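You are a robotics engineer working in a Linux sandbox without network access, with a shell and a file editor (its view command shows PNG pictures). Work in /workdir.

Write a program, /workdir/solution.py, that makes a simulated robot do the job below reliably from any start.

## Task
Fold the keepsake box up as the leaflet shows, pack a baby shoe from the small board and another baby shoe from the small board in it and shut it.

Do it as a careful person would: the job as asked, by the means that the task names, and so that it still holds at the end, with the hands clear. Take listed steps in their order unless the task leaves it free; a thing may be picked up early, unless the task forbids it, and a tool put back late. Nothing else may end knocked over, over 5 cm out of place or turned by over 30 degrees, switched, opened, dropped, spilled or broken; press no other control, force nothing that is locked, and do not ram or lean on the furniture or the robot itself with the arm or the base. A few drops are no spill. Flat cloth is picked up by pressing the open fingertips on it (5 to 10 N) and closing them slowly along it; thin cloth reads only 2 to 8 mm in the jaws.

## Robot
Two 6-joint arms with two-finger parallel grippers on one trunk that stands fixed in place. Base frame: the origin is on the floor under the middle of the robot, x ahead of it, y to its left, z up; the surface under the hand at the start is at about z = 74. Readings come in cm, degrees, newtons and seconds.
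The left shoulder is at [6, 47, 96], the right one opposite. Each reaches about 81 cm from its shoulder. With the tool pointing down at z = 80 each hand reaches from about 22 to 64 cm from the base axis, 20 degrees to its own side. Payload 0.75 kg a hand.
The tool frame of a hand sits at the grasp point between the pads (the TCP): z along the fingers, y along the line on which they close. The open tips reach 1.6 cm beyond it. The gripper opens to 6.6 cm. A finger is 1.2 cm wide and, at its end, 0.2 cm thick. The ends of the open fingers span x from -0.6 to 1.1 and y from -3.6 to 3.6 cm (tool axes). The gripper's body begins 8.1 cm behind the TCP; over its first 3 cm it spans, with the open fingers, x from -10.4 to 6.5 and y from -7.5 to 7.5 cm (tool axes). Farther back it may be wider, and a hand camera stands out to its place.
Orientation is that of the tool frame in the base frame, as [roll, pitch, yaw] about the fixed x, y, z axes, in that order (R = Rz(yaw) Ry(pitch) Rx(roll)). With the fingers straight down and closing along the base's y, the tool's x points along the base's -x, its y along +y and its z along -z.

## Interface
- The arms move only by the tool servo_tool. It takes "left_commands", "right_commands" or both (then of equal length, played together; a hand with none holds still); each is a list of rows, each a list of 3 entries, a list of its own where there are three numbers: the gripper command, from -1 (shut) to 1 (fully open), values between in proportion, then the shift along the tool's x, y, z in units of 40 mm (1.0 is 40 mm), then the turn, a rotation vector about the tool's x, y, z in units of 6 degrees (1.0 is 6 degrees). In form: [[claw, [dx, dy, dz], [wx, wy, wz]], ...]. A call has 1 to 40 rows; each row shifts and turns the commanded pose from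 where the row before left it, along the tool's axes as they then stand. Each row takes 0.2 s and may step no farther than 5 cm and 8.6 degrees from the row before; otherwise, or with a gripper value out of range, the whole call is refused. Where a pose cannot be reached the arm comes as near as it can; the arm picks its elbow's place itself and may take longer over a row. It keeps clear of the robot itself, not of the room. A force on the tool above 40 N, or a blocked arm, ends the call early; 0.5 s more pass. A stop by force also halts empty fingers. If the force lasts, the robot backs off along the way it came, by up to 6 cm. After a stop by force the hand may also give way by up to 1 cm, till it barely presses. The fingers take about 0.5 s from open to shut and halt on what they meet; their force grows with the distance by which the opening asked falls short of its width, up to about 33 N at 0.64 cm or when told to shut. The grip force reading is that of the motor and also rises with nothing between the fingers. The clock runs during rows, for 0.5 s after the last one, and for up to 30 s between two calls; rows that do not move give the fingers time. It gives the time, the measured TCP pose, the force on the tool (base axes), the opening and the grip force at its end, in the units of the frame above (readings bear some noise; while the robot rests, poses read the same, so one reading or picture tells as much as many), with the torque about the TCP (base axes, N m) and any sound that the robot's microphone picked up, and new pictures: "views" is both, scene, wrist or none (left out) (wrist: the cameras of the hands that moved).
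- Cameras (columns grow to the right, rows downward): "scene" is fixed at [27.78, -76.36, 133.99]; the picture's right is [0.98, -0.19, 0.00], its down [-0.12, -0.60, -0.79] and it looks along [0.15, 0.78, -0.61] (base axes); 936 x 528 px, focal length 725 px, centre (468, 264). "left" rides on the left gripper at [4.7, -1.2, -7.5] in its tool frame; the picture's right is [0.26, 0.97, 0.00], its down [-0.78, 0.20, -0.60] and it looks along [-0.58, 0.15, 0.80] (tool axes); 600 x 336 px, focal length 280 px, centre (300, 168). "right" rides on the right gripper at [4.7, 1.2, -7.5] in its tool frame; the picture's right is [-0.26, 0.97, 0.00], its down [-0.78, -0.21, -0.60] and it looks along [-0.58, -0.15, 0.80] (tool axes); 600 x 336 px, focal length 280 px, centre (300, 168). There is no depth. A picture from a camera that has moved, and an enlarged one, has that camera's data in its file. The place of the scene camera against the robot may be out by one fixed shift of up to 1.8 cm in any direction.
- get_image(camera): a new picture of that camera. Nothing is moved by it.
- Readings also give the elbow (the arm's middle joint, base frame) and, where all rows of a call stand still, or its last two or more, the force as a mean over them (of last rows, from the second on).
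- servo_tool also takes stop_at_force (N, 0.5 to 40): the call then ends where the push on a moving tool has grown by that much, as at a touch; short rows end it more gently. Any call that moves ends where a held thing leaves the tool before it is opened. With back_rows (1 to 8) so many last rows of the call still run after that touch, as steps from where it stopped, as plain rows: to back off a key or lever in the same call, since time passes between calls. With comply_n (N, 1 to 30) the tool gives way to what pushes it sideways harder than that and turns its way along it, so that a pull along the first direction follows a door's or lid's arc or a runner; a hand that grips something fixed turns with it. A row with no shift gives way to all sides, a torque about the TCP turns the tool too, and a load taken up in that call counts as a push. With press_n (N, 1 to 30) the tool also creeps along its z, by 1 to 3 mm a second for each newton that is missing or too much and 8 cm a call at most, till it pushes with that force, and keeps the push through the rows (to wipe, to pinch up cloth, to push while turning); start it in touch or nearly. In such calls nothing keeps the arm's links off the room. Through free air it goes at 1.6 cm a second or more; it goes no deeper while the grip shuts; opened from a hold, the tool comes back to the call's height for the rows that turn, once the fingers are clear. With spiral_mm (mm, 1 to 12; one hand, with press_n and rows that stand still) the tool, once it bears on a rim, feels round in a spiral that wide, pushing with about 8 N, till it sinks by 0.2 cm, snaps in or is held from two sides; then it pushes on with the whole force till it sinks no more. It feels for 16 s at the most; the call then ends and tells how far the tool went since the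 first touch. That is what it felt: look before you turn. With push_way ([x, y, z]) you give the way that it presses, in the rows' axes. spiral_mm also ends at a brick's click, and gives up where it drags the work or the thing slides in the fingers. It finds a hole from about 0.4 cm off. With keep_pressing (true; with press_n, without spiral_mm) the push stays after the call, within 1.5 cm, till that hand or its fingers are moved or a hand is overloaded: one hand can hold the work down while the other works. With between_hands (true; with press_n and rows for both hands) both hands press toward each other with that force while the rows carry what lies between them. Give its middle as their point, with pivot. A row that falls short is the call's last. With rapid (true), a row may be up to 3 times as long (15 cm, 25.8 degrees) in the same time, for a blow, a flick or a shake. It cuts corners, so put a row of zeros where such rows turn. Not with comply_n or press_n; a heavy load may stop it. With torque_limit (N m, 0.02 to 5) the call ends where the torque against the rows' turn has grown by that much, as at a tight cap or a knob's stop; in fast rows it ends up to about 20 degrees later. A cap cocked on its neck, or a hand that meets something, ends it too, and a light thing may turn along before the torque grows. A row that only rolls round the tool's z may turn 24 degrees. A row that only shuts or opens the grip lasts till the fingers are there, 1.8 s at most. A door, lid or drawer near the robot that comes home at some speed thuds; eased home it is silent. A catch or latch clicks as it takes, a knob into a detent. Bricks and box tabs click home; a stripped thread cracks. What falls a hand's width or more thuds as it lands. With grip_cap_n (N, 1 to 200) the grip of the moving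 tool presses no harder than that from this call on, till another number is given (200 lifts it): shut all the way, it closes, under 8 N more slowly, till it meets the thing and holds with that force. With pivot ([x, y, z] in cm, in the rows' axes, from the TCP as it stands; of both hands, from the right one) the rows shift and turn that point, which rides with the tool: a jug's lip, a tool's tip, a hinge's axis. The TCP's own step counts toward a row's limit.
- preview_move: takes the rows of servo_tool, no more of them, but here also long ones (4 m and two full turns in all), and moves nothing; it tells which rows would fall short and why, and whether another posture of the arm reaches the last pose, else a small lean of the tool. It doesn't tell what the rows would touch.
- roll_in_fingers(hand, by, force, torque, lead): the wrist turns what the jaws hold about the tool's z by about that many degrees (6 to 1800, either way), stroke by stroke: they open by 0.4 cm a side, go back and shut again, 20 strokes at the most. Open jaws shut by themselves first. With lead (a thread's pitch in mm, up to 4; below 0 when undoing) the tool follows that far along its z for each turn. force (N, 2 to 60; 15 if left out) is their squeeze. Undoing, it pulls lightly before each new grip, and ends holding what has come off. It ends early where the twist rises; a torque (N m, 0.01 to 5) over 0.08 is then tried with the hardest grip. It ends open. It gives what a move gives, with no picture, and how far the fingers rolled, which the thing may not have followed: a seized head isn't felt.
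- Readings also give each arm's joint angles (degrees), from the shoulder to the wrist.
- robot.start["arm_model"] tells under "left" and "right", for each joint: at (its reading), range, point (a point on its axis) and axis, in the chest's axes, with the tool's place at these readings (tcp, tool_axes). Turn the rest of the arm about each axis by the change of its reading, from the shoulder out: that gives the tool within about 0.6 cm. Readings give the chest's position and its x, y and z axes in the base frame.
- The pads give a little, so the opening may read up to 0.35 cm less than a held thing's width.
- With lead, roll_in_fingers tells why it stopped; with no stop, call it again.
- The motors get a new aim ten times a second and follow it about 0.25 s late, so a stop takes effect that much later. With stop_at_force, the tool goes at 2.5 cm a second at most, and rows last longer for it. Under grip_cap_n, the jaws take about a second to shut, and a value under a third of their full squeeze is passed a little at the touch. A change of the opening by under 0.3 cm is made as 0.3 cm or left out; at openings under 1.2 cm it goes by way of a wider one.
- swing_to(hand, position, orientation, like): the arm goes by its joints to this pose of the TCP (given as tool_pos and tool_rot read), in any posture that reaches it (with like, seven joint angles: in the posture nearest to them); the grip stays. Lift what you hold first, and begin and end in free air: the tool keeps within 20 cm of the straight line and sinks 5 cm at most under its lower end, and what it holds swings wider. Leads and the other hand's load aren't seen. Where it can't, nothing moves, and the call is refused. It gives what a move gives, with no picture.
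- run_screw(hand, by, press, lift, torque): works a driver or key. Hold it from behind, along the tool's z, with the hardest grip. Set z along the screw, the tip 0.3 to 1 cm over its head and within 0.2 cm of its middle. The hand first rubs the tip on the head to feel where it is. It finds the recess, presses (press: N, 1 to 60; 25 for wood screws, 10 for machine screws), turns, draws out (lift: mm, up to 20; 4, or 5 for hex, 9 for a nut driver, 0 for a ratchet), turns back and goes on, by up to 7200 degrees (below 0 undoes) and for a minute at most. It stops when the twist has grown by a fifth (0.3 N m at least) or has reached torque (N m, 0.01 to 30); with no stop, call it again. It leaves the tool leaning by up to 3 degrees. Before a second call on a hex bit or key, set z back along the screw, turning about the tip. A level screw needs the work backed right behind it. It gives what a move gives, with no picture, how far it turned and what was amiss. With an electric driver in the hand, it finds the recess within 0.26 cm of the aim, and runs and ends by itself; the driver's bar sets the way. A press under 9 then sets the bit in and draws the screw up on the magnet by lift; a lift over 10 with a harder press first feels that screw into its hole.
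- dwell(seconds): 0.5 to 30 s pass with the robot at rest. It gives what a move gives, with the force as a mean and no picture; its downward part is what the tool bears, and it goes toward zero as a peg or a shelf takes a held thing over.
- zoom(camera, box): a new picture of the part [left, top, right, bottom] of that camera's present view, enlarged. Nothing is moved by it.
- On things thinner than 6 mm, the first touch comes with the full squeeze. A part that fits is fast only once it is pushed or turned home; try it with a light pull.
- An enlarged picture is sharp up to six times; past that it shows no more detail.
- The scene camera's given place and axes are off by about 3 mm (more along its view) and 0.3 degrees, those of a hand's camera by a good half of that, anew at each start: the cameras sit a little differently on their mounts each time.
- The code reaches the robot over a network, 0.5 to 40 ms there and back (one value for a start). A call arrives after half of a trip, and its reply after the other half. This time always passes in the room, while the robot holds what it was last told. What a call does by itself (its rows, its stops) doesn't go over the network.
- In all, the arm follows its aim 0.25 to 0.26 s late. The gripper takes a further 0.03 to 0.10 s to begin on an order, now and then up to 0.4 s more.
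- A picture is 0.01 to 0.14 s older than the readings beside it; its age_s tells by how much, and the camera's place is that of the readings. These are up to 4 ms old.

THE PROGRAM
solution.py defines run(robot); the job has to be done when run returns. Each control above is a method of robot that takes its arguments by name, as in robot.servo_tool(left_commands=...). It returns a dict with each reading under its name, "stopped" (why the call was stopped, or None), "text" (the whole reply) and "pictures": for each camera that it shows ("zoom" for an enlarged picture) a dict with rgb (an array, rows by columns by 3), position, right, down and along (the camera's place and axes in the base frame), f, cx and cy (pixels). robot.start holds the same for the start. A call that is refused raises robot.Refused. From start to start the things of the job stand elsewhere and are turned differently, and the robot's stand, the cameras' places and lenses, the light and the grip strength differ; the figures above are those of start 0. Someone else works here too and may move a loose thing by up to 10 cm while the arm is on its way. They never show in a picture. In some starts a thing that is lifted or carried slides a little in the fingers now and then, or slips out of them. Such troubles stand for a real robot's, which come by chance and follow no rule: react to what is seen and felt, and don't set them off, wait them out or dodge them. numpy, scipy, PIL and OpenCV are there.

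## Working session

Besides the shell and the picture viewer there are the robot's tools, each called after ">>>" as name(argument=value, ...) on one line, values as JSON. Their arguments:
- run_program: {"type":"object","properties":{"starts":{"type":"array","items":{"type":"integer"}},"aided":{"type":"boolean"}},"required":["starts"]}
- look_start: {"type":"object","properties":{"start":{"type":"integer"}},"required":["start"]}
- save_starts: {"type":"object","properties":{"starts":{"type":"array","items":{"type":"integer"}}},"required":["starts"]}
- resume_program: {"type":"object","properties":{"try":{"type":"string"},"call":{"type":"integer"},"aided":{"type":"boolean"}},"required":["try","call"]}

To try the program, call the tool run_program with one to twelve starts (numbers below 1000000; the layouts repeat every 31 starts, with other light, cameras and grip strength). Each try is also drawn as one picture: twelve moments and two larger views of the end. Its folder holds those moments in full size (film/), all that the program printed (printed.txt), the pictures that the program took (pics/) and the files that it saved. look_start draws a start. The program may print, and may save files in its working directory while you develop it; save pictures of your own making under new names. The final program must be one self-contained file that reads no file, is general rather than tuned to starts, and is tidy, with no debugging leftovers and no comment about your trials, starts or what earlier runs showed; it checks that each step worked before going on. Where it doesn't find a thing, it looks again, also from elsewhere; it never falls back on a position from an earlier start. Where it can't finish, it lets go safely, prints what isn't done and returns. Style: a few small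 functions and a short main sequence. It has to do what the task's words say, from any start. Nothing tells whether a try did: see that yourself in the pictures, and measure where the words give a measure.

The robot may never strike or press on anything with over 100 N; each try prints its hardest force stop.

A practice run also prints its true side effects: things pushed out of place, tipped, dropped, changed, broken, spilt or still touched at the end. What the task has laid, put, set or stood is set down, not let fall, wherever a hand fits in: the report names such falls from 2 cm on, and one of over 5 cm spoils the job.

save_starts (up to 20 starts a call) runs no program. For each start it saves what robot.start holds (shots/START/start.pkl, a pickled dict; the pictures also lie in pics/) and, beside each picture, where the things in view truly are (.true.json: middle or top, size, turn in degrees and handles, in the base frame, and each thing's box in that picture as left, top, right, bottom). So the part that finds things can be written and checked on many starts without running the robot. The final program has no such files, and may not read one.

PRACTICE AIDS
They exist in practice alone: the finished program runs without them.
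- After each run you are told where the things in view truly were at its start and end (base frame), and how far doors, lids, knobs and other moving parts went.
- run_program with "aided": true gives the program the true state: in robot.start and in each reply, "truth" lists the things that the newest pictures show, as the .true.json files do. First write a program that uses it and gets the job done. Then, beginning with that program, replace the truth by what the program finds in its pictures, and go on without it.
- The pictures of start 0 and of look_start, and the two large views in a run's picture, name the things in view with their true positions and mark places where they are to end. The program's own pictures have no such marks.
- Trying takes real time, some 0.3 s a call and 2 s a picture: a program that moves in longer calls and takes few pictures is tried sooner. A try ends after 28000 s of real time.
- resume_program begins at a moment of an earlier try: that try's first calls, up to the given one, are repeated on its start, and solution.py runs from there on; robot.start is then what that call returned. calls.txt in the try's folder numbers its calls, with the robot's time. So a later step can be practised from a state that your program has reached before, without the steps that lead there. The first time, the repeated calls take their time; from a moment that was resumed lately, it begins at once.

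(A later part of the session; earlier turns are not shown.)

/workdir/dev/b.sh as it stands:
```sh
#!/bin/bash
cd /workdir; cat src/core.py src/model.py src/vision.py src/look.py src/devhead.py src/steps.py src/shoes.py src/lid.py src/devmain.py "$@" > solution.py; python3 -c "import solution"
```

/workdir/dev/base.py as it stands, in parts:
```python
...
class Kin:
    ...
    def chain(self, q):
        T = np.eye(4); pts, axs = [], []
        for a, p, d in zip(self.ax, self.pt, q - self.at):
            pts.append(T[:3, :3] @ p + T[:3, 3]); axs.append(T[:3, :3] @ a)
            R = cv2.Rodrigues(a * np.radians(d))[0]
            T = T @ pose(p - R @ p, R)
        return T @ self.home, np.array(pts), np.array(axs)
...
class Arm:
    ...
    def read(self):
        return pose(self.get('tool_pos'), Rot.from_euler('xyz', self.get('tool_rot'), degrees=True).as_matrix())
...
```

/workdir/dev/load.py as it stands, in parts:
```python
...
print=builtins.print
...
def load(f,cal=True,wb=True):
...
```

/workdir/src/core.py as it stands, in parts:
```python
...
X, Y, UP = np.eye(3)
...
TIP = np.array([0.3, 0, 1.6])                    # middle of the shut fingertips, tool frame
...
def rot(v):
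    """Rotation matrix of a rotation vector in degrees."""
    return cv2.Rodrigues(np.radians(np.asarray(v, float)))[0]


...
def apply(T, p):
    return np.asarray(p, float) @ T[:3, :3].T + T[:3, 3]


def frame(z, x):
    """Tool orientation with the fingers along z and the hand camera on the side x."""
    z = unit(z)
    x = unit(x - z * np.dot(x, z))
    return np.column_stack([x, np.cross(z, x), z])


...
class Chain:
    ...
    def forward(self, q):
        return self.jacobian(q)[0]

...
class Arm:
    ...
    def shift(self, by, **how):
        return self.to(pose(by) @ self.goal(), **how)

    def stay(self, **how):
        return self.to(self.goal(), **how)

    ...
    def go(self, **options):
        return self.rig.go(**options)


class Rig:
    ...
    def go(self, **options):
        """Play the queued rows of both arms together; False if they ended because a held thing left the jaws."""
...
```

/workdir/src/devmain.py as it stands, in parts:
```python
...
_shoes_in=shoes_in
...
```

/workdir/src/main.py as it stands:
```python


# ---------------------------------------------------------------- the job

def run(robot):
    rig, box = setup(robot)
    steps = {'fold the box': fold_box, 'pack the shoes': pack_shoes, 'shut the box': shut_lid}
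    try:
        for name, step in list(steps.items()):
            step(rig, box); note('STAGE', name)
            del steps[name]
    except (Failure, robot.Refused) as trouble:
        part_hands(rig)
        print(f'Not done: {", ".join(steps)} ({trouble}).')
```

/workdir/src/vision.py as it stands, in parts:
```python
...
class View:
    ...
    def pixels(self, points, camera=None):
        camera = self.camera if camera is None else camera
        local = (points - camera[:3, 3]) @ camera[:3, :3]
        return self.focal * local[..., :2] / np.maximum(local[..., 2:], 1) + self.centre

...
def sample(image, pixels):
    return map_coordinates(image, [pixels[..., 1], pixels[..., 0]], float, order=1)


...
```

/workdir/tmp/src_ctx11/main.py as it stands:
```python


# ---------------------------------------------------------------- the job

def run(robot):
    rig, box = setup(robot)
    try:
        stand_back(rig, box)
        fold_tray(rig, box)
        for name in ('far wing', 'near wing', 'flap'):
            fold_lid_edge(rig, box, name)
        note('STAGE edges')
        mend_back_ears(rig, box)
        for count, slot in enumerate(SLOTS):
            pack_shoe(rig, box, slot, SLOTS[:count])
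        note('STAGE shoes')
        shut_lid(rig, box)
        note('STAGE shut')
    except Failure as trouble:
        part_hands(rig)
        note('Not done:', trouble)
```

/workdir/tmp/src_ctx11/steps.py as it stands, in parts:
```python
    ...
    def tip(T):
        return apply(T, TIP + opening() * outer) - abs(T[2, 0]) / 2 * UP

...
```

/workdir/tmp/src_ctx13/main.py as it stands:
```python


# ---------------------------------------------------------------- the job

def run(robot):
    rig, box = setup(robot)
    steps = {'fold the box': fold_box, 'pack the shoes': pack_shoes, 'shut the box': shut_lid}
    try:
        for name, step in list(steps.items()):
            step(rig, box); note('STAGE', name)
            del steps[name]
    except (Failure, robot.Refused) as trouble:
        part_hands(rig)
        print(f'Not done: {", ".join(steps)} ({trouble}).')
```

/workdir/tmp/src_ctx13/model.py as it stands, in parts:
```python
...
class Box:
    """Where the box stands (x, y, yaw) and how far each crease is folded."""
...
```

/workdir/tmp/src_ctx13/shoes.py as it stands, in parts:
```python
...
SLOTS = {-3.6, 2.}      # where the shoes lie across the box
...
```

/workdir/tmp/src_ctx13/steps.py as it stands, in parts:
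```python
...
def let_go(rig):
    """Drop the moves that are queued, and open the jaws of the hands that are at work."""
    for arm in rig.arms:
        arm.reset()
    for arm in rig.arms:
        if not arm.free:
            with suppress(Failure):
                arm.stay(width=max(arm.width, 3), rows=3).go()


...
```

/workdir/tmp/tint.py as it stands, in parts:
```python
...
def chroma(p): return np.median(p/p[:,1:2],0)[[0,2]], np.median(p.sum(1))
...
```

View /workdir/tmp/a.png

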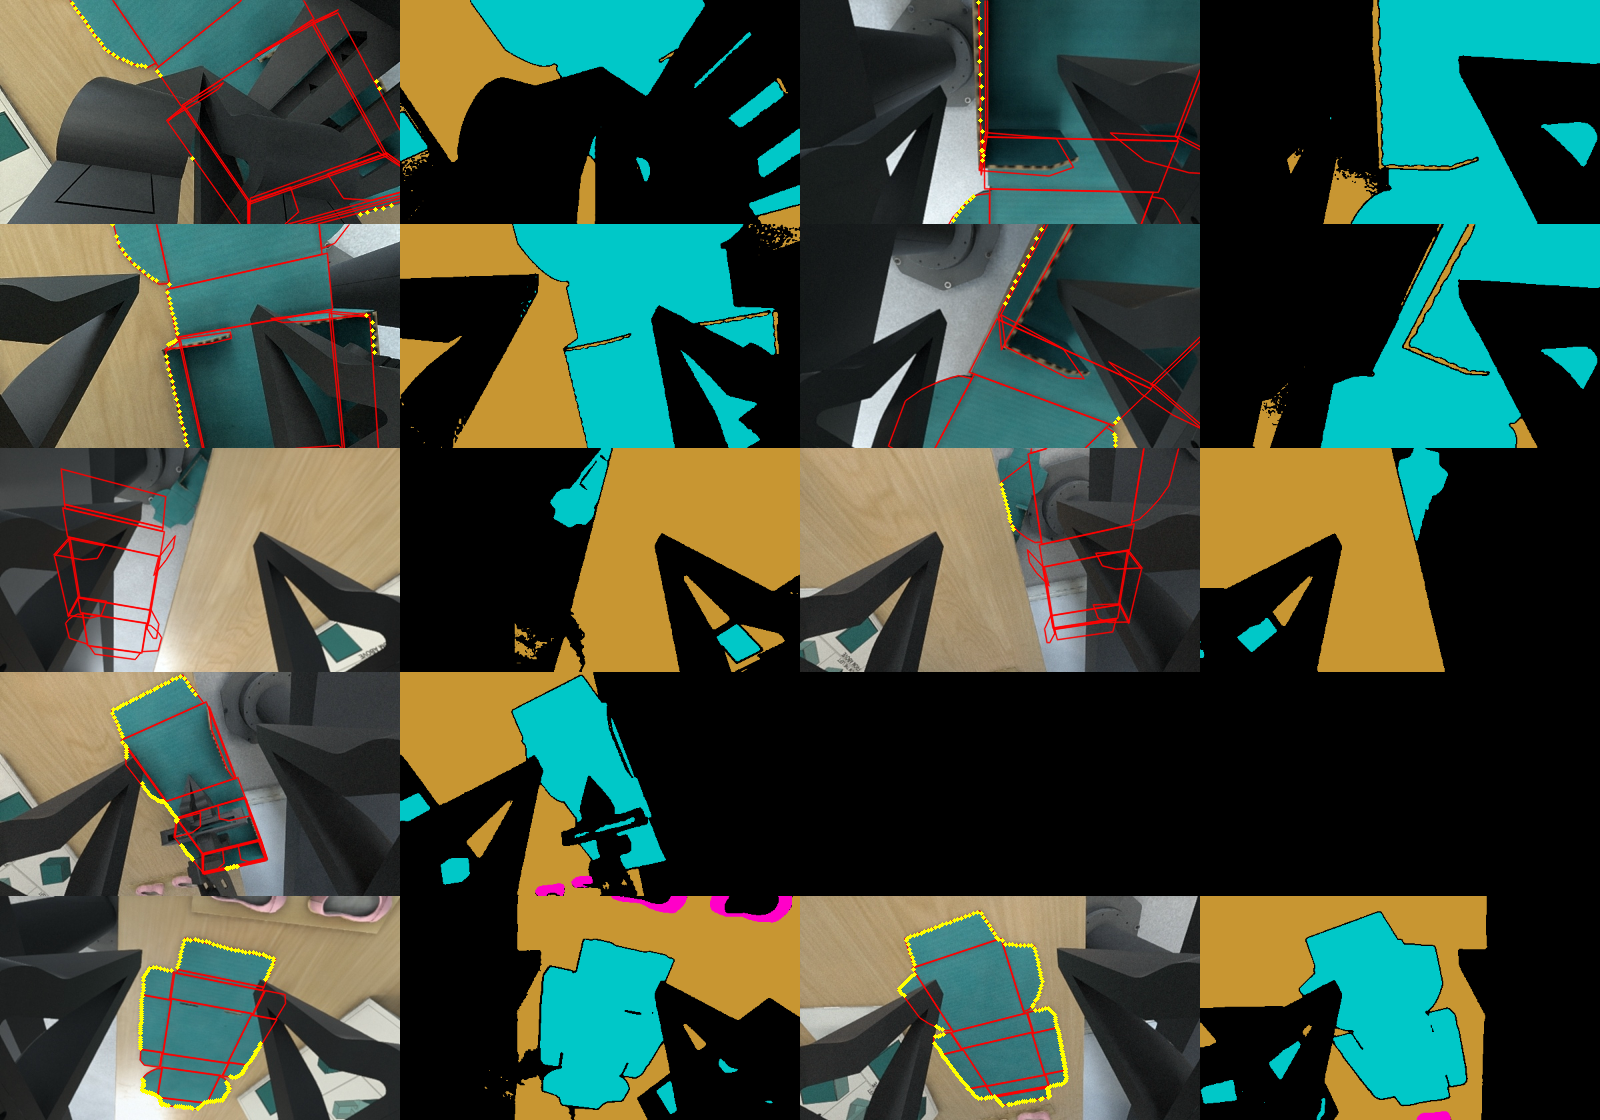

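```bash
cd /workdir; cat > tmp/evs.py <<'E'
import sys; sys.path.insert(0,'/workdir/dev')
from load import *
np.set_printoptions(precision=2,suppress=True)
E=[[],[]]; n=0
for f in sorted(glob.glob('runs/07[478]*/shoe*.pkl')):
    res=[]
    for wb in (0,1):
        D,rig,views=load(f,wb=wb); box=Box(D['got'][0]); box.angles.update(D['got'][1])
        res.append(S._shoes_in(views[0],box,set()))
    n+=1
    if len(res[0])!=len(res[1]): print(f,len(res[0]),len(res[1]))
    else:
        for (m0,a0),(m1,a1) in zip(*res):
            E[0].append(np.linalg.norm(m0-m1)); E[1].append(np.degrees(np.arccos(min(1,abs(a0@a1)))))
            if E[0][-1]>.4 or E[1][-1]>4: print(f,m0,m1,E[1][-1],D['shoes'])
print(n,np.percentile(E,[50,90,99,100],axis=1).T)
E
python3 tmp/evs.py | cut -c1-220
python3 - <<'E'
import sys; sys.path.insert(0,'/workdir/tmp')
from tint import *
np.set_printoptions(precision=3,suppress=True,linewidth=150)
R=[]
for s in range(500,580):
    r=[s]
    for cam in('left','right'):
        rgb=cv2.GaussianBlur(cv2.imread(f'shots/{s}/pics/000_{cam}.png')[...,::-1].astype(np.float32),(0,0),.7)
        t=rgb.sum(2); p=rgb[(t>200)&((rgb[...,1]-rgb[...,2])/t>.025)&(rgb[...,0]>.9*rgb[...,1])]
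        c,b=chroma(p); r+=[*c,b]
    R.append(r)
R=np.array(R)
for k,nm in enumerate(['Lr','Lb','Lt','Rr','Rb','Rt'],1):
    o=np.argsort(R[:,k]); print(nm,[(int(R[i,0]),round(R[i,k],2)) for i in [*o[:4],*o[-4:]]])
E
```

```text
runs/074_start10/shoe0608.pkl [51.64 29.27 76.3 ] [51.6  28.99 76.3 ] 7.418635389927485 [(34.0, 3.5, 76.1, 12.0, 0), (50.7, 31.5, 76.2, -13.0, 0)]
runs/074_start16/shoe0634.pkl [46.53 24.82 76.3 ] [46.84 24.17 76.3 ] 11.121439219315475 [(32.5, 3.8, 76.1, 8.0, 0), (45.7, 26.0, 76.2, 2.0, 0)]
runs/074_start16/shoe0637.pkl 2 1
runs/074_start16/shoe0663.pkl [32.73  3.62 76.3 ] [32.54  3.99 76.3 ] 8.370822941035845 [(32.5, 3.8, 76.1, 8.0, 0), (31.7, 9.3, 76.1, 8.0, 0)]
runs/074_start4/shoe0587.pkl 1 2
runs/074_start4/shoe0603.pkl 2 1
runs/074_start6/shoe0630.pkl [31.85  3.06 76.3 ] [31.63  3.35 76.3 ] 5.447362746721189 [(32.9, 3.5, 76.1, 10.0, 0), (48.7, 24.1, 76.2, -25.0, 0)]
runs/074_start7/shoe0647.pkl [53.65 27.7  76.3 ] [53.65 27.48 76.3 ] 4.902620582139373 [(32.6, 3.7, 76.1, 8.0, 0), (54.5, 28.0, 76.2, 8.0, 0)]
runs/074_start7/shoe0650.pkl [53.55 28.07 76.3 ] [53.5  27.83 76.3 ] 5.160763126257535 [(32.6, 3.7, 76.1, 8.0, 0), (54.5, 28.0, 76.2, 8.0, 0)]
runs/074_start8/shoe0622.pkl [44.61 22.9  76.3 ] [44.6  22.15 76.3 ] 1.928983555111827 [(34.5, 4.9, 76.1, 3.0, 0), (45.0, 23.0, 76.2, -11.0, 0)]
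runs/077_start1/shoe0605.pkl [44.77 26.49 76.3 ] [44.88 26.76 76.3 ] 6.770298436854688 [(44.6, 27.0, 76.2, -12.0, 0), (58.1, 23.3, 76.2, -17.0, 0)]
runs/077_start1/shoe0608.pkl 2 1
runs/077_start1/shoe0631.pkl [30.42  2.76 76.3 ] [32.69  3.06 76.3 ] 1.2307538561262699 [(32.2, 3.3, 76.1, 8.0, 0), (58.1, 23.3, 76.2, -17.0, 0)]
runs/077_start1/shoe0634.pkl 2 3
runs/077_start1/shoe0637.pkl [58.17 22.72 76.3 ] [58.4 23.  76.3] 9.390071835886872 [(32.2, 3.3, 76.1, 8.0, 0), (58.1, 23.3, 76.2, -17.0, 0)]
runs/077_start1/shoe0660.pkl [31.06  8.41 76.3 ] [32.47  8.63 76.3 ] 2.717547495684485 [(32.3, 3.5, 76.1, 8.0, 0), (31.9, 9.0, 76.1, 6.0, 0)]
runs/077_start11/shoe0622.pkl [31.7   4.19 76.3 ] [31.67  3.36 76.3 ] 15.309625377311392 [(33.5, 3.1, 76.1, 13.0, 0), (52.6, 24.3, 76.2, 3.0, 0)]
runs/077_start18/shoe0673.pkl [52.15 24.59 76.3 ] [52.22 24.75 76.3 ] 7.0633192072766136 [(31.7, 4.0, 76.1, 7.0, 0), (51.9, 25.3, 76.2, -21.0, 0)]
runs/077_start18/shoe0676.pkl [49.54 26.7  76.3 ] [49.82 26.37 76.3 ] 11.534076174046062 [(31.7, 4.0, 76.1, 7.0, 0), (51.9, 25.3, 76.2, -21.0, 0)]
runs/077_start18/shoe0679.pkl [52.74 24.86 76.3 ] [52.86 25.05 76.3 ] 5.148519181002096 [(31.7, 4.0, 76.1, 7.0, 0), (51.9, 25.3, 76.2, -21.0, 0)]
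runs/077_start18/shoe0702.pkl [31.81  9.24 76.3 ] [32.34  9.22 76.3 ] 2.70648066418847 [(31.8, 4.0, 76.1, 7.0, 0), (31.3, 9.6, 76.1, 7.0, 0)]
runs/077_start2/shoe0727.pkl [41.03 35.57 76.3 ] [40.63 33.97 76.3 ] 18.105652330447686 [(32.6, 4.0, 76.1, 9.0, 0), (41.3, 37.8, 76.2, 68.0, 0)]
runs/077_start2/shoe0730.pkl 2 1
runs/077_start20/shoe0643.pkl [31.66  5.14 76.3 ] [31.9   3.97 76.3 ] 14.957929822690927 [(34.5, 3.8, 76.1, 11.0, 0), (45.5, 29.2, 76.2, -9.0, 0)]
runs/077_start21/shoe0651.pkl [52.33 27.83 76.3 ] [51.86 27.61 76.3 ] 0.46904784562556656 [(33.2, 3.5, 76.1, 7.0, 0), (53.7, 28.5, 76.2, 15.0, 0)]
runs/077_start23/shoe0601.pkl 2 1
runs/077_start23/shoe0627.pkl 2 1
runs/077_start3/shoe0605.pkl [50.71 29.53 76.3 ] [50.66 29.89 76.3 ] 9.051254850413024 [(50.8, 30.1, 76.2, -10.0, 0), (36.9, 32.0, 76.2, -5.0, 0)]
runs/077_start3/shoe0605.pkl [37.1  31.39 76.3 ] [37.3  31.61 76.3 ] 7.6303528919858685 [(50.8, 30.1, 76.2, -10.0, 0), (36.9, 32.0, 76.2, -5.0, 0)]
runs/077_start3/shoe0608.pkl 2 1
runs/077_start3/shoe0611.pkl 2 1
runs/077_start3/shoe0631.pkl [53.14 28.23 76.3 ] [52.52 28.76 76.3 ] 10.622696183466786 [(32.2, 4.0, 76.1, 7.0, 0), (50.8, 30.1, 76.2, -10.0, 0)]
runs/077_start3/shoe0631.pkl [32.7  3.3 76.3] [32.68  3.64 76.3 ] 6.72472923279392 [(32.2, 4.0, 76.1, 7.0, 0), (50.8, 30.1, 76.2, -10.0, 0)]
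runs/077_start3/shoe0634.pkl [50.63 29.46 76.3 ] [50.79 29.86 76.3 ] 8.841432965479049 [(32.2, 4.0, 76.1, 7.0, 0), (50.8, 30.1, 76.2, -10.0, 0)]
runs/077_start3/shoe0634.pkl [32.64  3.47 76.3 ] [31.66  4.1  76.3 ] 11.635339529980168 [(32.2, 4.0, 76.1, 7.0, 0), (50.8, 30.1, 76.2, -10.0, 0)]
runs/077_start3/shoe0653.pkl [49.9  29.47 76.3 ] [49.73 29.82 76.3 ] 8.973171821164849 [(32.2, 4.0, 76.1, 7.0, 0), (50.0, 30.3, 76.2, -5.0, 0)]
runs/077_start3/shoe0679.pkl 3 2
runs/078_start1/shoe0676.pkl [44.71 26.63 76.3 ] [44.73 26.88 76.3 ] 6.366378794779148 [(44.6, 27.0, 76.2, -12.0, 0), (58.1, 23.3, 76.2, -17.0, 0)]
runs/078_start1/shoe0679.pkl [56.35 24.06 76.3 ] [57.99 23.18 76.3 ] 11.224173362129266 [(44.6, 27.0, 76.2, -12.0, 0), (58.1, 23.3, 76.2, -17.0, 0)]
runs/078_start1/shoe0682.pkl 2 1
runs/078_start1/shoe0698.pkl [56.18 23.9  76.3 ] [58.21 23.11 76.3 ] 7.713957190127259 [(43.5, 27.4, 76.2, -11.0, 0), (58.1, 23.3, 76.2, -17.0, 0)]
runs/078_start1/shoe0721.pkl 1 2
runs/078_start1/shoe0743.pkl [33.82  2.37 76.3 ] [33.91  1.91 76.3 ] 8.263214671022455 [(33.5, 2.0, 76.1, 5.0, 0), (41.9, 27.9, 76.2, -4.0, 0)]
runs/078_start2/shoe0687.pkl [41.11 35.45 76.3 ] [41.34 35.23 76.3 ] 10.39386699920792 [(32.4, 3.7, 76.1, 11.0, 0), (41.4, 37.6, 76.2, 69.0, 0)]
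runs/078_start22/shoe0685.pkl [56.05 22.83 76.3 ] [55.97 22.65 76.3 ] 5.234244681948715 [(43.8, 26.3, 76.2, -13.0, 0), (57.3, 22.4, 76.2, -18.0, 0)]
runs/078_start22/shoe0714.pkl [56.44 22.92 76.3 ] [56.5  23.14 76.3 ] 6.243305174792866 [(33.8, 1.6, 76.1, 7.0, 0), (57.3, 22.3, 76.2, -18.0, 0)]
runs/078_start24/shoe0657.pkl [51.08 29.56 76.3 ] [51.14 29.89 76.3 ] 6.855094141385183 [(38.1, 32.6, 76.2, -10.0, 0), (51.7, 29.5, 76.2, -15.0, 0)]
runs/078_start24/shoe0660.pkl [49.94 30.2  76.3 ] [51.02 30.12 76.3 ] 10.124517995192159 [(38.1, 32.6, 76.2, -10.0, 0), (51.7, 29.5, 76.2, -15.0, 0)]
runs/078_start24/shoe0683.pkl [54.87 28.14 76.3 ] [55.38 28.75 76.3 ] 9.627101344485427 [(33.7, 1.5, 76.1, 5.0, 0), (51.7, 29.5, 76.2, -15.0, 0)]
runs/078_start24/shoe0686.pkl [51.06 29.68 76.3 ] [51.13 29.95 76.3 ] 7.498409556996345 [(33.7, 1.5, 76.1, 5.0, 0), (51.7, 29.5, 76.2, -15.0, 0)]
runs/078_start24/shoe0712.pkl [33.81  2.95 76.3 ] [33.9   2.53 76.3 ] 8.19816075692967 [(33.7, 2.1, 76.1, 5.0, 0), (33.1, 7.9, 76.1, 5.0, 0)]
runs/078_start24/shoe0712.pkl [32.37  7.58 76.3 ] [33.27  8.14 76.3 ] 12.923689958862187 [(33.7, 2.1, 76.1, 5.0, 0), (33.1, 7.9, 76.1, 5.0, 0)]
runs/078_start25/shoe0729.pkl [48.69 22.08 76.3 ] [48.68 21.44 76.3 ] 2.040501488438664 [(34.4, 1.9, 76.1, 7.0, 0), (49.0, 22.9, 76.2, -15.0, 0)]
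runs/078_start26/shoe0727.pkl [35.57 27.72 76.3 ] [34.59 27.61 76.3 ] 9.16133804261786 [(48.8, 29.4, 76.2, 10.0, 0), (34.9, 27.8, 76.2, 5.0, 0)]
runs/078_start26/shoe0753.pkl [36.88  2.51 76.3 ] [32.74  2.35 76.3 ] 39.358967016625094 [(34.2, 1.8, 76.1, 9.0, 0), (48.8, 29.4, 76.2, 10.0, 0)]
runs/078_start27/shoe0699.pkl 2 1
runs/078_start27/shoe0722.pkl [52.39 26.53 76.3 ] [52.72 26.17 76.3 ] 7.812927393956777 [(33.7, 1.6, 76.1, 7.0, 0), (50.5, 27.2, 76.2, 0.0, 0)]
runs/078_start28/shoe0734.pkl [51.43 26.83 76.3 ] [51.47 26.66 76.3 ] 4.7088567570434785 [(51.0, 27.8, 76.2, 10.0, 0), (37.3, 24.7, 76.2, 15.0, 0)]
runs/078_start28/shoe0757.pkl [51.81 25.7  76.3 ] [52.24 25.39 76.3 ] 8.627074889146709 [(33.3, 2.8, 76.1, 7.0, 0), (51.0, 27.8, 76.2, 10.0, 0)]
runs/078_start28/shoe0760.pkl [51.5  26.87 76.3 ] [51.06 26.78 76.3 ] 0.5052000785838546 [(33.3, 2.8, 76.1, 7.0, 0), (51.0, 27.8, 76.2, 10.0, 0)]
runs/078_start29/shoe0776.pkl 1 2
295 [[ 0.04  0.25  1.55  4.15]
 [ 0.21  2.57 12.31 39.36]]
Lr [(551, np.float64(1.04)), (531, np.float64(1.06)), (507, np.float64(1.06)), (540, np.float64(1.06)), (579, np.float64(1.22)), (521, np.float64(1.23)), (535, np.float64(1.24)), (541, np.float64(1.24))]
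Lb [(576, np.float64(0.68)), (535, np.float64(0.68)), (521, np.float64(0.69)), (526, np.float64(0.69)), (551, np.float64(0.8)), (539, np.float64(0.81)), (545, np.float64(0.81)), (540, np.float64(0.82))]
Lt [(515, np.float64(289.57)), (553, np.float64(299.76)), (500, np.float64(302.9)), (521, np.float64(305.96)), (513, np.float64(484.77)), (523, np.float64(488.12)), (541, np.float64(491.29)), (571, np.float64(518.87))]
Rr [(518, np.float64(1.08)), (531, np.float64(1.09)), (547, np.float64(1.09)), (527, np.float64(1.1)), (525, np.float64(1.2)), (544, np.float64(1.2)), (541, np.float64(1.21)), (573, np.float64(1.23))]
Rb [(515, np.float64(0.71)), (563, np.float64(0.73)), (544, np.float64(0.73)), (526, np.float64(0.74)), (527, np.float64(0.81)), (579, np.float64(0.82)), (559, np.float64(0.82)), (545, np.float64(0.84))]
Rt [(544, np.float64(331.74)), (558, np.float64(332.77)), (536, np.float64(332.88)), (564, np.float64(333.74)), (578, np.float64(504.92)), (504, np.float64(523.6)), (522, np.float64(528.94)), (573, np.float64(581.14))]
```

```bash
cd /workdir; cat > tmp/evs.py <<'E'
import sys; sys.path.insert(0,'/workdir/dev')
from load import *
np.set_printoptions(precision=2,suppress=True,linewidth=170)
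def data(wb):
    out=[]
    for f in sorted(glob.glob('runs/07[478]*/shoe*.pkl')+glob.glob('runs/08*/shoe*.pkl')):
        D,rig,views=load(f,wb=wb); box=Box(D['got'][0]); box.angles.update(D['got'][1]); out.append((f,D['shoes'],views[0],box))
    return out
def score(data,verbose=False):
    E={'hover':[],'box':[],'far':[]}; ghosts=0
    for f,shoes,v,box in data:
        if not shoes: continue
        found=S._shoes_in(v,box,set()); tip=apply(v.arm.chain.forward(v.joints+v.arm.offsets),TIP)
        over=np.linalg.norm(tip[:2]-box.place[:2])<9
        ghosts+=sum(min(np.linalg.norm(m[:2]-s[:2]) for s in shoes)>5 for m,a in found)*(len(shoes)==2)
        for s in shoes:
            inbox=np.linalg.norm(np.array(s[:2])-box.place[:2])<7
            d=np.linalg.norm(tip[:2]-s[:2])
            kind='box' if over and inbox else 'hover' if tip[2]<84.5 and d<7.5 and not inbox else 'far' if d<10 and not inbox else None
            if not kind: continue
            if kind=='box':
                slot=min(SLOTS,key=lambda k:abs(apply(np.linalg.inv(box.frame()),s[:3])[1]-k)); fd=S._shoes_in(v,box,SLOTS-{slot})
            else: fd=found
            if not fd: e=[9,9,90]
            else:
                m,a=min(fd,key=lambda x:np.linalg.norm(x[0][:2]-s[:2])); R=rot(s[3]*UP)
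                e=[*((m-s[:3])@R)[:2],(np.degrees(np.arctan(a[1]/a[0]))-s[3]+90)%180-90]
            E[kind].append(e)
            if verbose and kind!='far' and (abs(e[0])>1.5 or abs(e[1])>1 or abs(e[2])>8): print(f,kind,np.array(e))
    for k,e in E.items(): print(k,len(e),'mean',np.mean(e,0),'sd',np.std(e,0),'max',np.abs(e).max(0))
    print('ghosts',ghosts)
if __name__=='__main__':
    for wb in (0,1): score(data(wb),wb)
E
python3 tmp/evs.py; python3 tmp/m.py runs/078_start24/shoe0660.pkl runs/078_start24/shoe0712.pkl runs/078_start26/shoe0753.pkl runs/077_start18/shoe0679.pkl runs/077_start3/shoe0653.pkl; python3 - <<'E'
import cv2,numpy as np
a=cv2.imread('/workdir/tmp/a.png')[:,:800]; cv2.imwrite('/workdir/tmp/a.png',a)
E
```

```text
hover 74 mean [-0.09 -0.12 -1.79] sd [0.48 0.31 1.48] max [1.06 0.84 4.29]
box 105 mean [-0.18 -0.14 -2.2 ] sd [0.58 0.3  2.7 ] max [ 3.63  0.89 12.42]
far 89 mean [ 0.48 -0.19 -2.35] sd [2.94 0.56 2.87] max [15.25  3.28 14.05]
ghosts 1
runs/077_start18/shoe0702.pkl box [  3.7   -0.49 -11.93]
hover 74 mean [-0.09 -0.12 -1.79] sd [0.47 0.32 1.49] max [1.07 0.86 4.49]
box 105 mean [-0.12 -0.14 -2.12] sd [0.57 0.28 1.95] max [ 3.7   0.77 11.93]
far 89 mean [ 0.53 -0.19 -2.16] sd [3.04 0.57 2.69] max [15.26  3.25 14.1 ]
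ghosts 0
```

View /workdir/tmp/a.png

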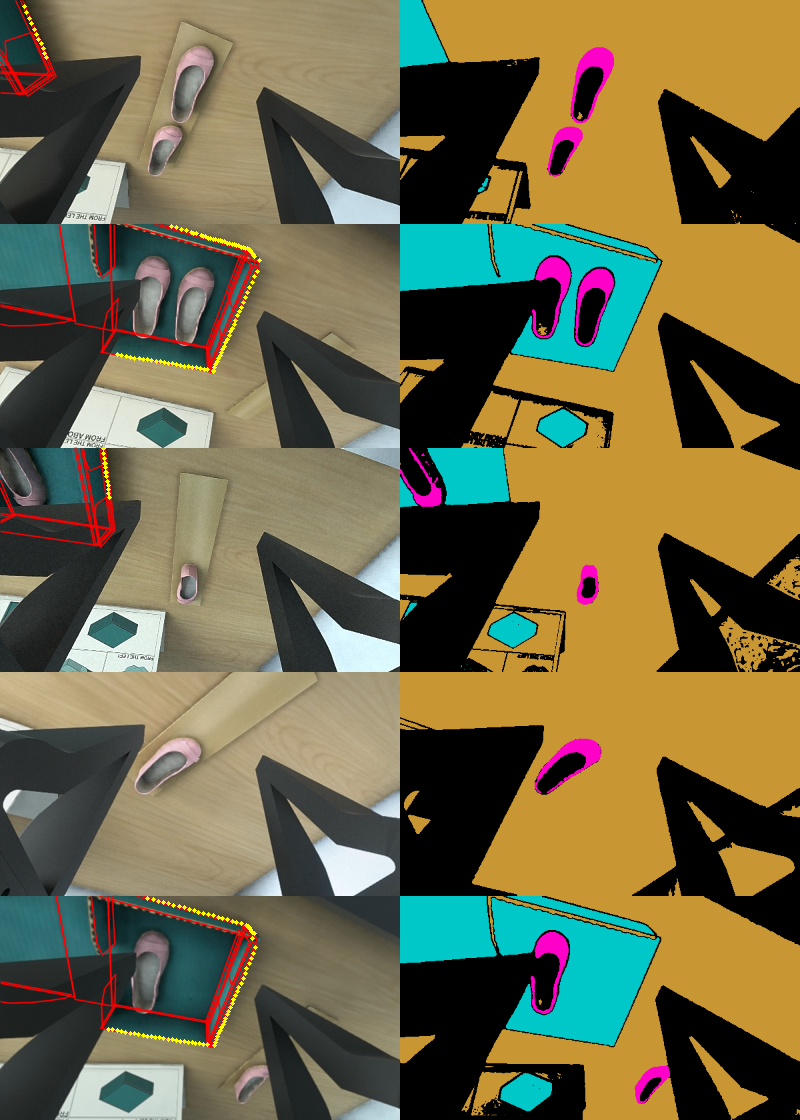

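```bash
cd /workdir; python3 - <<'E'
def sub(f,a,b):
    s=open(f).read(); assert s.count(a)==1,(f,a); open(f,'w').write(s.replace(a,b))
sub('src/steps.py','''    """Drop the moves that are queued, and open the jaws of the hands that are at work."""''','''    """Drop the moves that are queued; the hands that are at work ease off and open."""''')
sub('src/steps.py','''arm.stay(width=max(arm.width, 3), rows=3).go()''','''arm.shift(UP, width=max(arm.width, 3), rows=4).go()''')
E
dev/b.sh src/main.py; cat > tmp/edge.py <<'E'
import sys; sys.path.insert(0,'/workdir/dev')
from load import *
R={}
for d in sorted(glob.glob('runs/07[478]*')):
    k=int(d.split('start')[1])%31
    D,rig,views=load(sorted(glob.glob(d+'/look*.pkl'))[0]); v=views[1]
    x,y=np.meshgrid(np.arange(10,45,.1),np.arange(-48,-36,.5),indexing='ij')
    w=sample(v.wood,v.pixels(np.stack([x,y,0*x+74],-1))).mean(1)
    R[k]=round(float(x[np.argmax(w>.6),0]),1)
print(sorted(R.items(),key=lambda t:t[1]))
E
python3 tmp/edge.py
```

```text
[(0, 10.0), (10, 10.0), (11, 10.0), (12, 10.0), (15, 10.0), (16, 10.0), (4, 10.0), (5, 10.0), (6, 10.0), (7, 10.0), (8, 10.0), (1, 10.0), (17, 10.0), (18, 10.0), (19, 10.0), (2, 10.0), (20, 10.0), (21, 10.0), (23, 10.0), (3, 10.0), (9, 10.0), (22, 10.0), (24, 10.0), (25, 10.0), (26, 10.0), (27, 10.0), (28, 10.0), (29, 10.0), (30, 10.0), (13, 44.1), (14, 44.2)]
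```

>>> run_program(starts=[105,104,551,531,507,540,541,535,521,515,573,545], aided=true)

```text
start 105: the program ran to its end; ended at 1315 s after 750 calls; force stops 0; side effects: none; picture: runs/086_start105/film.png
truly, at the start (base frame, cm): keepsake box middle [42.2, -7.6, 74.1], turned -166.0 degrees; baby shoe middle [32.8, 32.8, 76.2], turned -111.0 degrees; keepsake box inside top [42.3, -7.7, 74.3], turned -166.0 degrees; baby shoe middle [46.0, 28.2, 76.2], turned -106.0 degrees; keepsake box right front ear middle [29.1, 0.3, 74.1], turned to -0.0 degrees (shut 90.0, open 0.0); keepsake box right side middle [31.6, -10.2, 74.1], turned to -0.0 degrees (shut 90.0, open 0.0); small board middle [39.4, 30.5, 74.2], turned -109.0 degrees; keepsake box front wall middle [39.6, 3.0, 74.1], turned to -0.0 degrees (shut 90.0, open 0.0); keepsake box wall top middle [38.9, 6.0, 74.1], turned to -0.0 degrees (shut 90.0, open 0.0); keepsake box inner wall middle [38.1, 9.0, 74.1], turned to -0.0 degrees (shut 90.0, open 0.0); keepsake box right back ear middle [34.2, -20.6, 74.1], turned to 0.0 degrees (shut 90.0, open 0.0); keepsake box back wall middle [44.8, -18.2, 74.1], turned to -0.0 degrees (shut 90.0, open 0.0); keepsake box left front ear middle [50.2, 5.5, 74.1], turned to -0.0 degrees (shut 90.0, open 0.0); keepsake box left side middle [52.8, -5.0, 74.1], turned to -0.0 degrees (shut 90.0, open 0.0); keepsake box right lid wing middle [37.9, -31.0, 74.1], turned to 0.0 degrees (shut 90.0, open 0.0); keepsake box left back ear middle [55.4, -15.4, 74.1], turned to 0.0 degrees (shut 90.0, open 0.0)
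truly, at the end (base frame, cm): keepsake box wall top middle [35.2, 2.8, 79.7], turned to 81.5 degrees (shut 90.0, open 0.0); keepsake box front wall middle [35.3, 3.1, 76.9], turned to 89.6 degrees (shut 90.0, open 0.0); keepsake box inner wall middle [35.2, 2.4, 77.0], turned to 97.7 degrees (shut 90.0, open 0.0); small board middle [39.3, 30.1, 74.2], turned -109.0 degrees; keepsake box lid middle [35.0, -5.8, 79.4], turned to 94.0 degrees (shut 90.0, open 0.0); red network plug middle [36.3, -59.6, 75.8], turned 0.0 degrees; keepsake box right side middle [26.9, -4.9, 76.9], turned to 89.6 degrees (shut 90.0, open 0.0); keepsake box right lid wing middle [27.4, -5.3, 77.3], turned to 92.2 degrees (shut 90.0, open 0.0); keepsake box back wall middle [34.8, -13.3, 76.9], turned to 87.8 degrees (shut 90.0, open 0.0); keepsake box left side middle [43.2, -5.3, 76.9], turned to 90.0 degrees (shut 90.0, open 0.0); black power plug middle [31.5, -64.3, 75.8], turned 0.0 degrees; keepsake box leaflet middle [68.0, -1.3, 87.3], turned -82.0 degrees
truly, parts that move: keepsake box right front ear turns from 90 (shut) to 0 (open) degrees: -0 at the start, -36.8 to 154.3 on the way, 89.6 at the end; keepsake box right side turns from 90 (shut) to 0 (open) degrees: -0 at the start, -0 to 149 on the way, 89.6 at the end; keepsake box front wall turns from 90 (shut) to 0 (open) degrees: -0 at the start, -2.2 to 90.5 on the way, 89.6 at the end; keepsake box wall top turns from 90 (shut) to 0 (open) degrees: -0 at the start, -0 to 98.2 on the way, 81.5 at the end; keepsake box inner wall turns from 90 (shut) to 0 (open) degrees: -0 at the start, -0 to 109.6 on the way, 97.7 at the end; keepsake box right back ear turns from 90 (shut) to 0 (open) degrees: 0 at the start, -36.7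 to 153.9 on the way, 89.6 at the end; keepsake box back wall turns from 90 (shut) to 0 (open) degrees: -0 at the start, -0.4 to 90.4 on the way, 87.8 at the end; keepsake box left front ear turns from 90 (shut) to 0 (open) degrees: -0 at the start, -68.5 to 153.5 on the way, 89.6 at the end

start 104: the program ran to its end; ended at 1527 s after 848 calls; force stops 0; side effects: none; picture: runs/086_start104/film.png
truly, at the start (base frame, cm): keepsake box middle [48.2, -8.9, 74.1], turned 170.0 degrees; baby shoe middle [52.5, 24.5, 76.2], turned -88.0 degrees; keepsake box inside top [48.2, -9.1, 74.3], turned 170.0 degrees; baby shoe middle [38.5, 24.7, 76.2], turned -93.0 degrees; keepsake box right side middle [37.4, -7.1, 74.1], turned to -0.0 degrees (shut 90.0, open 0.0); keepsake box right back ear middle [35.6, -17.7, 74.1], turned to 0.0 degrees (shut 90.0, open 0.0); small board middle [45.5, 24.7, 74.2], turned -91.0 degrees; keepsake box back wall middle [46.3, -19.7, 74.1], turned to -0.0 degrees (shut 90.0, open 0.0); keepsake box right front ear middle [39.3, 3.5, 74.1], turned to -0.0 degrees (shut 90.0, open 0.0); keepsake box right lid wing middle [34.9, -28.6, 74.1], turned to 0.0 degrees (shut 90.0, open 0.0); keepsake box inner wall middle [51.1, 7.9, 74.1], turned to -0.0 degrees (shut 90.0, open 0.0); keepsake box wall top middle [50.5, 4.9, 74.1], turned to -0.0 degrees (shut 90.0, open 0.0); keepsake box front wall middle [50.0, 1.9, 74.1], turned to -0.0 degrees (shut 90.0, open 0.0); keepsake box lid middle [44.6, -29.9, 74.1], turned to 0.0 degrees (shut 90.0, open 0.0); keepsake box left side middle [58.9, -10.8, 74.1], turned to -0.0 degrees (shut 90.0, open 0.0); keepsake box left back ear middle [57.1, -21.4, 74.1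], turned to 0.0 degrees (shut 90.0, open 0.0)
truly, at the end (base frame, cm): keepsake box wall top middle [35.2, 4.5, 79.7], turned to 82.5 degrees (shut 90.0, open 0.0); keepsake box front wall middle [35.2, 4.8, 76.9], turned to 89.6 degrees (shut 90.0, open 0.0); keepsake box inner wall middle [35.2, 4.1, 77.0], turned to 96.9 degrees (shut 90.0, open 0.0); small board middle [45.5, 24.3, 74.2], turned -91.0 degrees; keepsake box lid middle [35.3, -4.1, 79.4], turned to 94.1 degrees (shut 90.0, open 0.0); keepsake box right side middle [27.1, -3.4, 76.9], turned to 89.7 degrees (shut 90.0, open 0.0); keepsake box right lid wing middle [27.7, -3.9, 77.2], turned to 92.0 degrees (shut 90.0, open 0.0); keepsake box back wall middle [35.3, -11.6, 76.9], turned to 87.8 degrees (shut 90.0, open 0.0); keepsake box left side middle [43.4, -3.3, 76.9], turned to 89.8 degrees (shut 90.0, open 0.0); red network plug middle [46.3, -64.6, 75.8], turned 0.0 degrees
truly, parts that move: keepsake box right side turns from 90 (shut) to 0 (open) degrees: -0 at the start, -0 to 151.2 on the way, 89.7 at the end; keepsake box right back ear turns from 90 (shut) to 0 (open) degrees: 0 at the start, -46.5 to 151 on the way, 89.5 at the end; keepsake box back wall turns from 90 (shut) to 0 (open) degrees: -0 at the start, -1.6 to 90.5 on the way, 87.8 at the end; keepsake box right front ear turns from 90 (shut) to 0 (open) degrees: -0 at the start, -46.5 to 154 on the way, 89.6 at the end; keepsake box right lid wing turns from 90 (shut) to 0 (open) degrees: 0 at the start, 0 to 160.7 on the way, 92 at the end; keepsake box inner wall turns from 90 (shut) to 0 (open) degrees: -0 at the start, -0 to 109.4 on the way, 96.9 at the end; keepsake box wall top turns from 90 (shut) to 0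 (open) degrees: -0 at the start, -0.1 to 98.3 on the way, 82.5 at the end; keepsake box front wall turns from 90 (shut) to 0 (open) degrees: -0 at the start, -2.2 to 90.5 on the way, 89.6 at the end

start 551: the program ran to its end; ended at 1316 s after 737 calls; force stops 0; side effects: none; picture: runs/086_start551/film.png
truly, at the start (base frame, cm): keepsake box middle [32.7, 0.9, 74.1], turned 171.0 degrees; baby shoe middle [38.1, 32.6, 76.2], turned 80.0 degrees; keepsake box inside top [32.7, 0.7, 74.3], turned 171.0 degrees; baby shoe middle [51.7, 29.5, 76.2], turned 75.0 degrees; keepsake box left side middle [43.5, -0.7, 74.1], turned to -0.0 degrees (shut 90.0, open 0.0); small board middle [44.9, 31.0, 74.2], turned 77.0 degrees; keepsake box back wall middle [31.1, -9.9, 74.1], turned to -0.0 degrees (shut 90.0, open 0.0); keepsake box front wall middle [34.4, 11.7, 74.1], turned to -0.0 degrees (shut 90.0, open 0.0); keepsake box left back ear middle [41.9, -11.4, 74.1], turned to 0.0 degrees (shut 90.0, open 0.0); keepsake box right side middle [21.9, 2.5, 74.1], turned to -0.0 degrees (shut 90.0, open 0.0); keepsake box left front ear middle [45.1, 9.9, 74.1], turned to -0.0 degrees (shut 90.0, open 0.0); keepsake box wall top middle [34.8, 14.7, 74.1], turned to -0.0 degrees (shut 90.0, open 0.0); keepsake box right back ear middle [20.4, -8.1, 74.1], turned to 0.0 degrees (shut 90.0, open 0.0); keepsake box right front ear middle [23.6, 13.1, 74.1], turned to -0.0 degrees (shut 90.0, open 0.0); keepsake box inner wall middle [35.3, 17.8, 74.1], turned to -0.0 degrees (shut 90.0, open 0.0); keepsake box lid middle [29.6, -20.2, 74.1], turned to 0.0 degrees (shut 90.0, open 0.0)
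truly, at the end (base frame, cm): keepsake box wall top middle [35.6, 2.4, 79.7], turned to 81.1 degrees (shut 90.0, open 0.0); keepsake box front wall middle [35.6, 2.8, 76.9], turned to 89.6 degrees (shut 90.0, open 0.0); keepsake box inner wall middle [35.6, 2.1, 77.0], turned to 98.1 degrees (shut 90.0, open 0.0); keepsake box lid flap middle [35.6, 1.6, 76.8], turned to 85.8 degrees (shut 90.0, open 0.0); small board middle [45.1, 31.2, 74.2], turned 77.0 degrees; red network plug middle [36.3, -59.6, 75.8], turned 0.0 degrees; keepsake box lid middle [35.3, -6.1, 79.4], turned to 94.0 degrees (shut 90.0, open 0.0); keepsake box right side middle [27.2, -5.2, 76.9], turned to 89.6 degrees (shut 90.0, open 0.0); keepsake box right lid wing middle [27.7, -5.6, 77.3], turned to 90.2 degrees (shut 90.0, open 0.0); keepsake box back wall middle [35.1, -13.7, 76.9], turned to 87.8 degrees (shut 90.0, open 0.0); black power plug middle [31.5, -64.3, 75.8], turned 0.0 degrees; keepsake box left side middle [43.5, -5.7, 76.9], turned to 90.0 degrees (shut 90.0, open 0.0); keepsake box leaflet middle [67.3, 0.3, 87.3], turned -92.0 degrees
truly, parts that move: keepsake box left side turns from 90 (shut) to 0 (open) degrees: -0 at the start, -0 to 151.5 on the way, 90 at the end; keepsake box back wall turns from 90 (shut) to 0 (open) degrees: -0 at the start, -0.9 to 90.5 on the way, 87.8 at the end; keepsake box front wall turns from 90 (shut) to 0 (open) degrees: -0 at the start, -2.2 to 90.5 on the way, 89.6 at the end; keepsake box left back ear turns from 90 (shut) to 0 (open) degrees: 0 at the start, -47.3 to 153.3 on the way, 89.5 at the end; keepsake box right side turns from 90 (shut) to 0 (open) degrees: -0 at the start, -0 to 149.2 on the way, 89.6 at the end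; keepsake box left front ear turns from 90 (shut) to 0 (open) degrees: -0 at the start, -47.3 to 153.7 on the way, 89.6 at the end; keepsake box wall top turns from 90 (shut) to 0 (open) degrees: -0 at the start, -0.1 to 98 on the way, 81.1 at the end; keepsake box right back ear turns from 90 (shut) to 0 (open) degrees: 0 at the start, -39 to 154.2 on the way, 89.5 at the end

start 531: the program ran to its end; ended at 1384 s after 782 calls; force stops 0; side effects: none; picture: runs/086_start531/film.png
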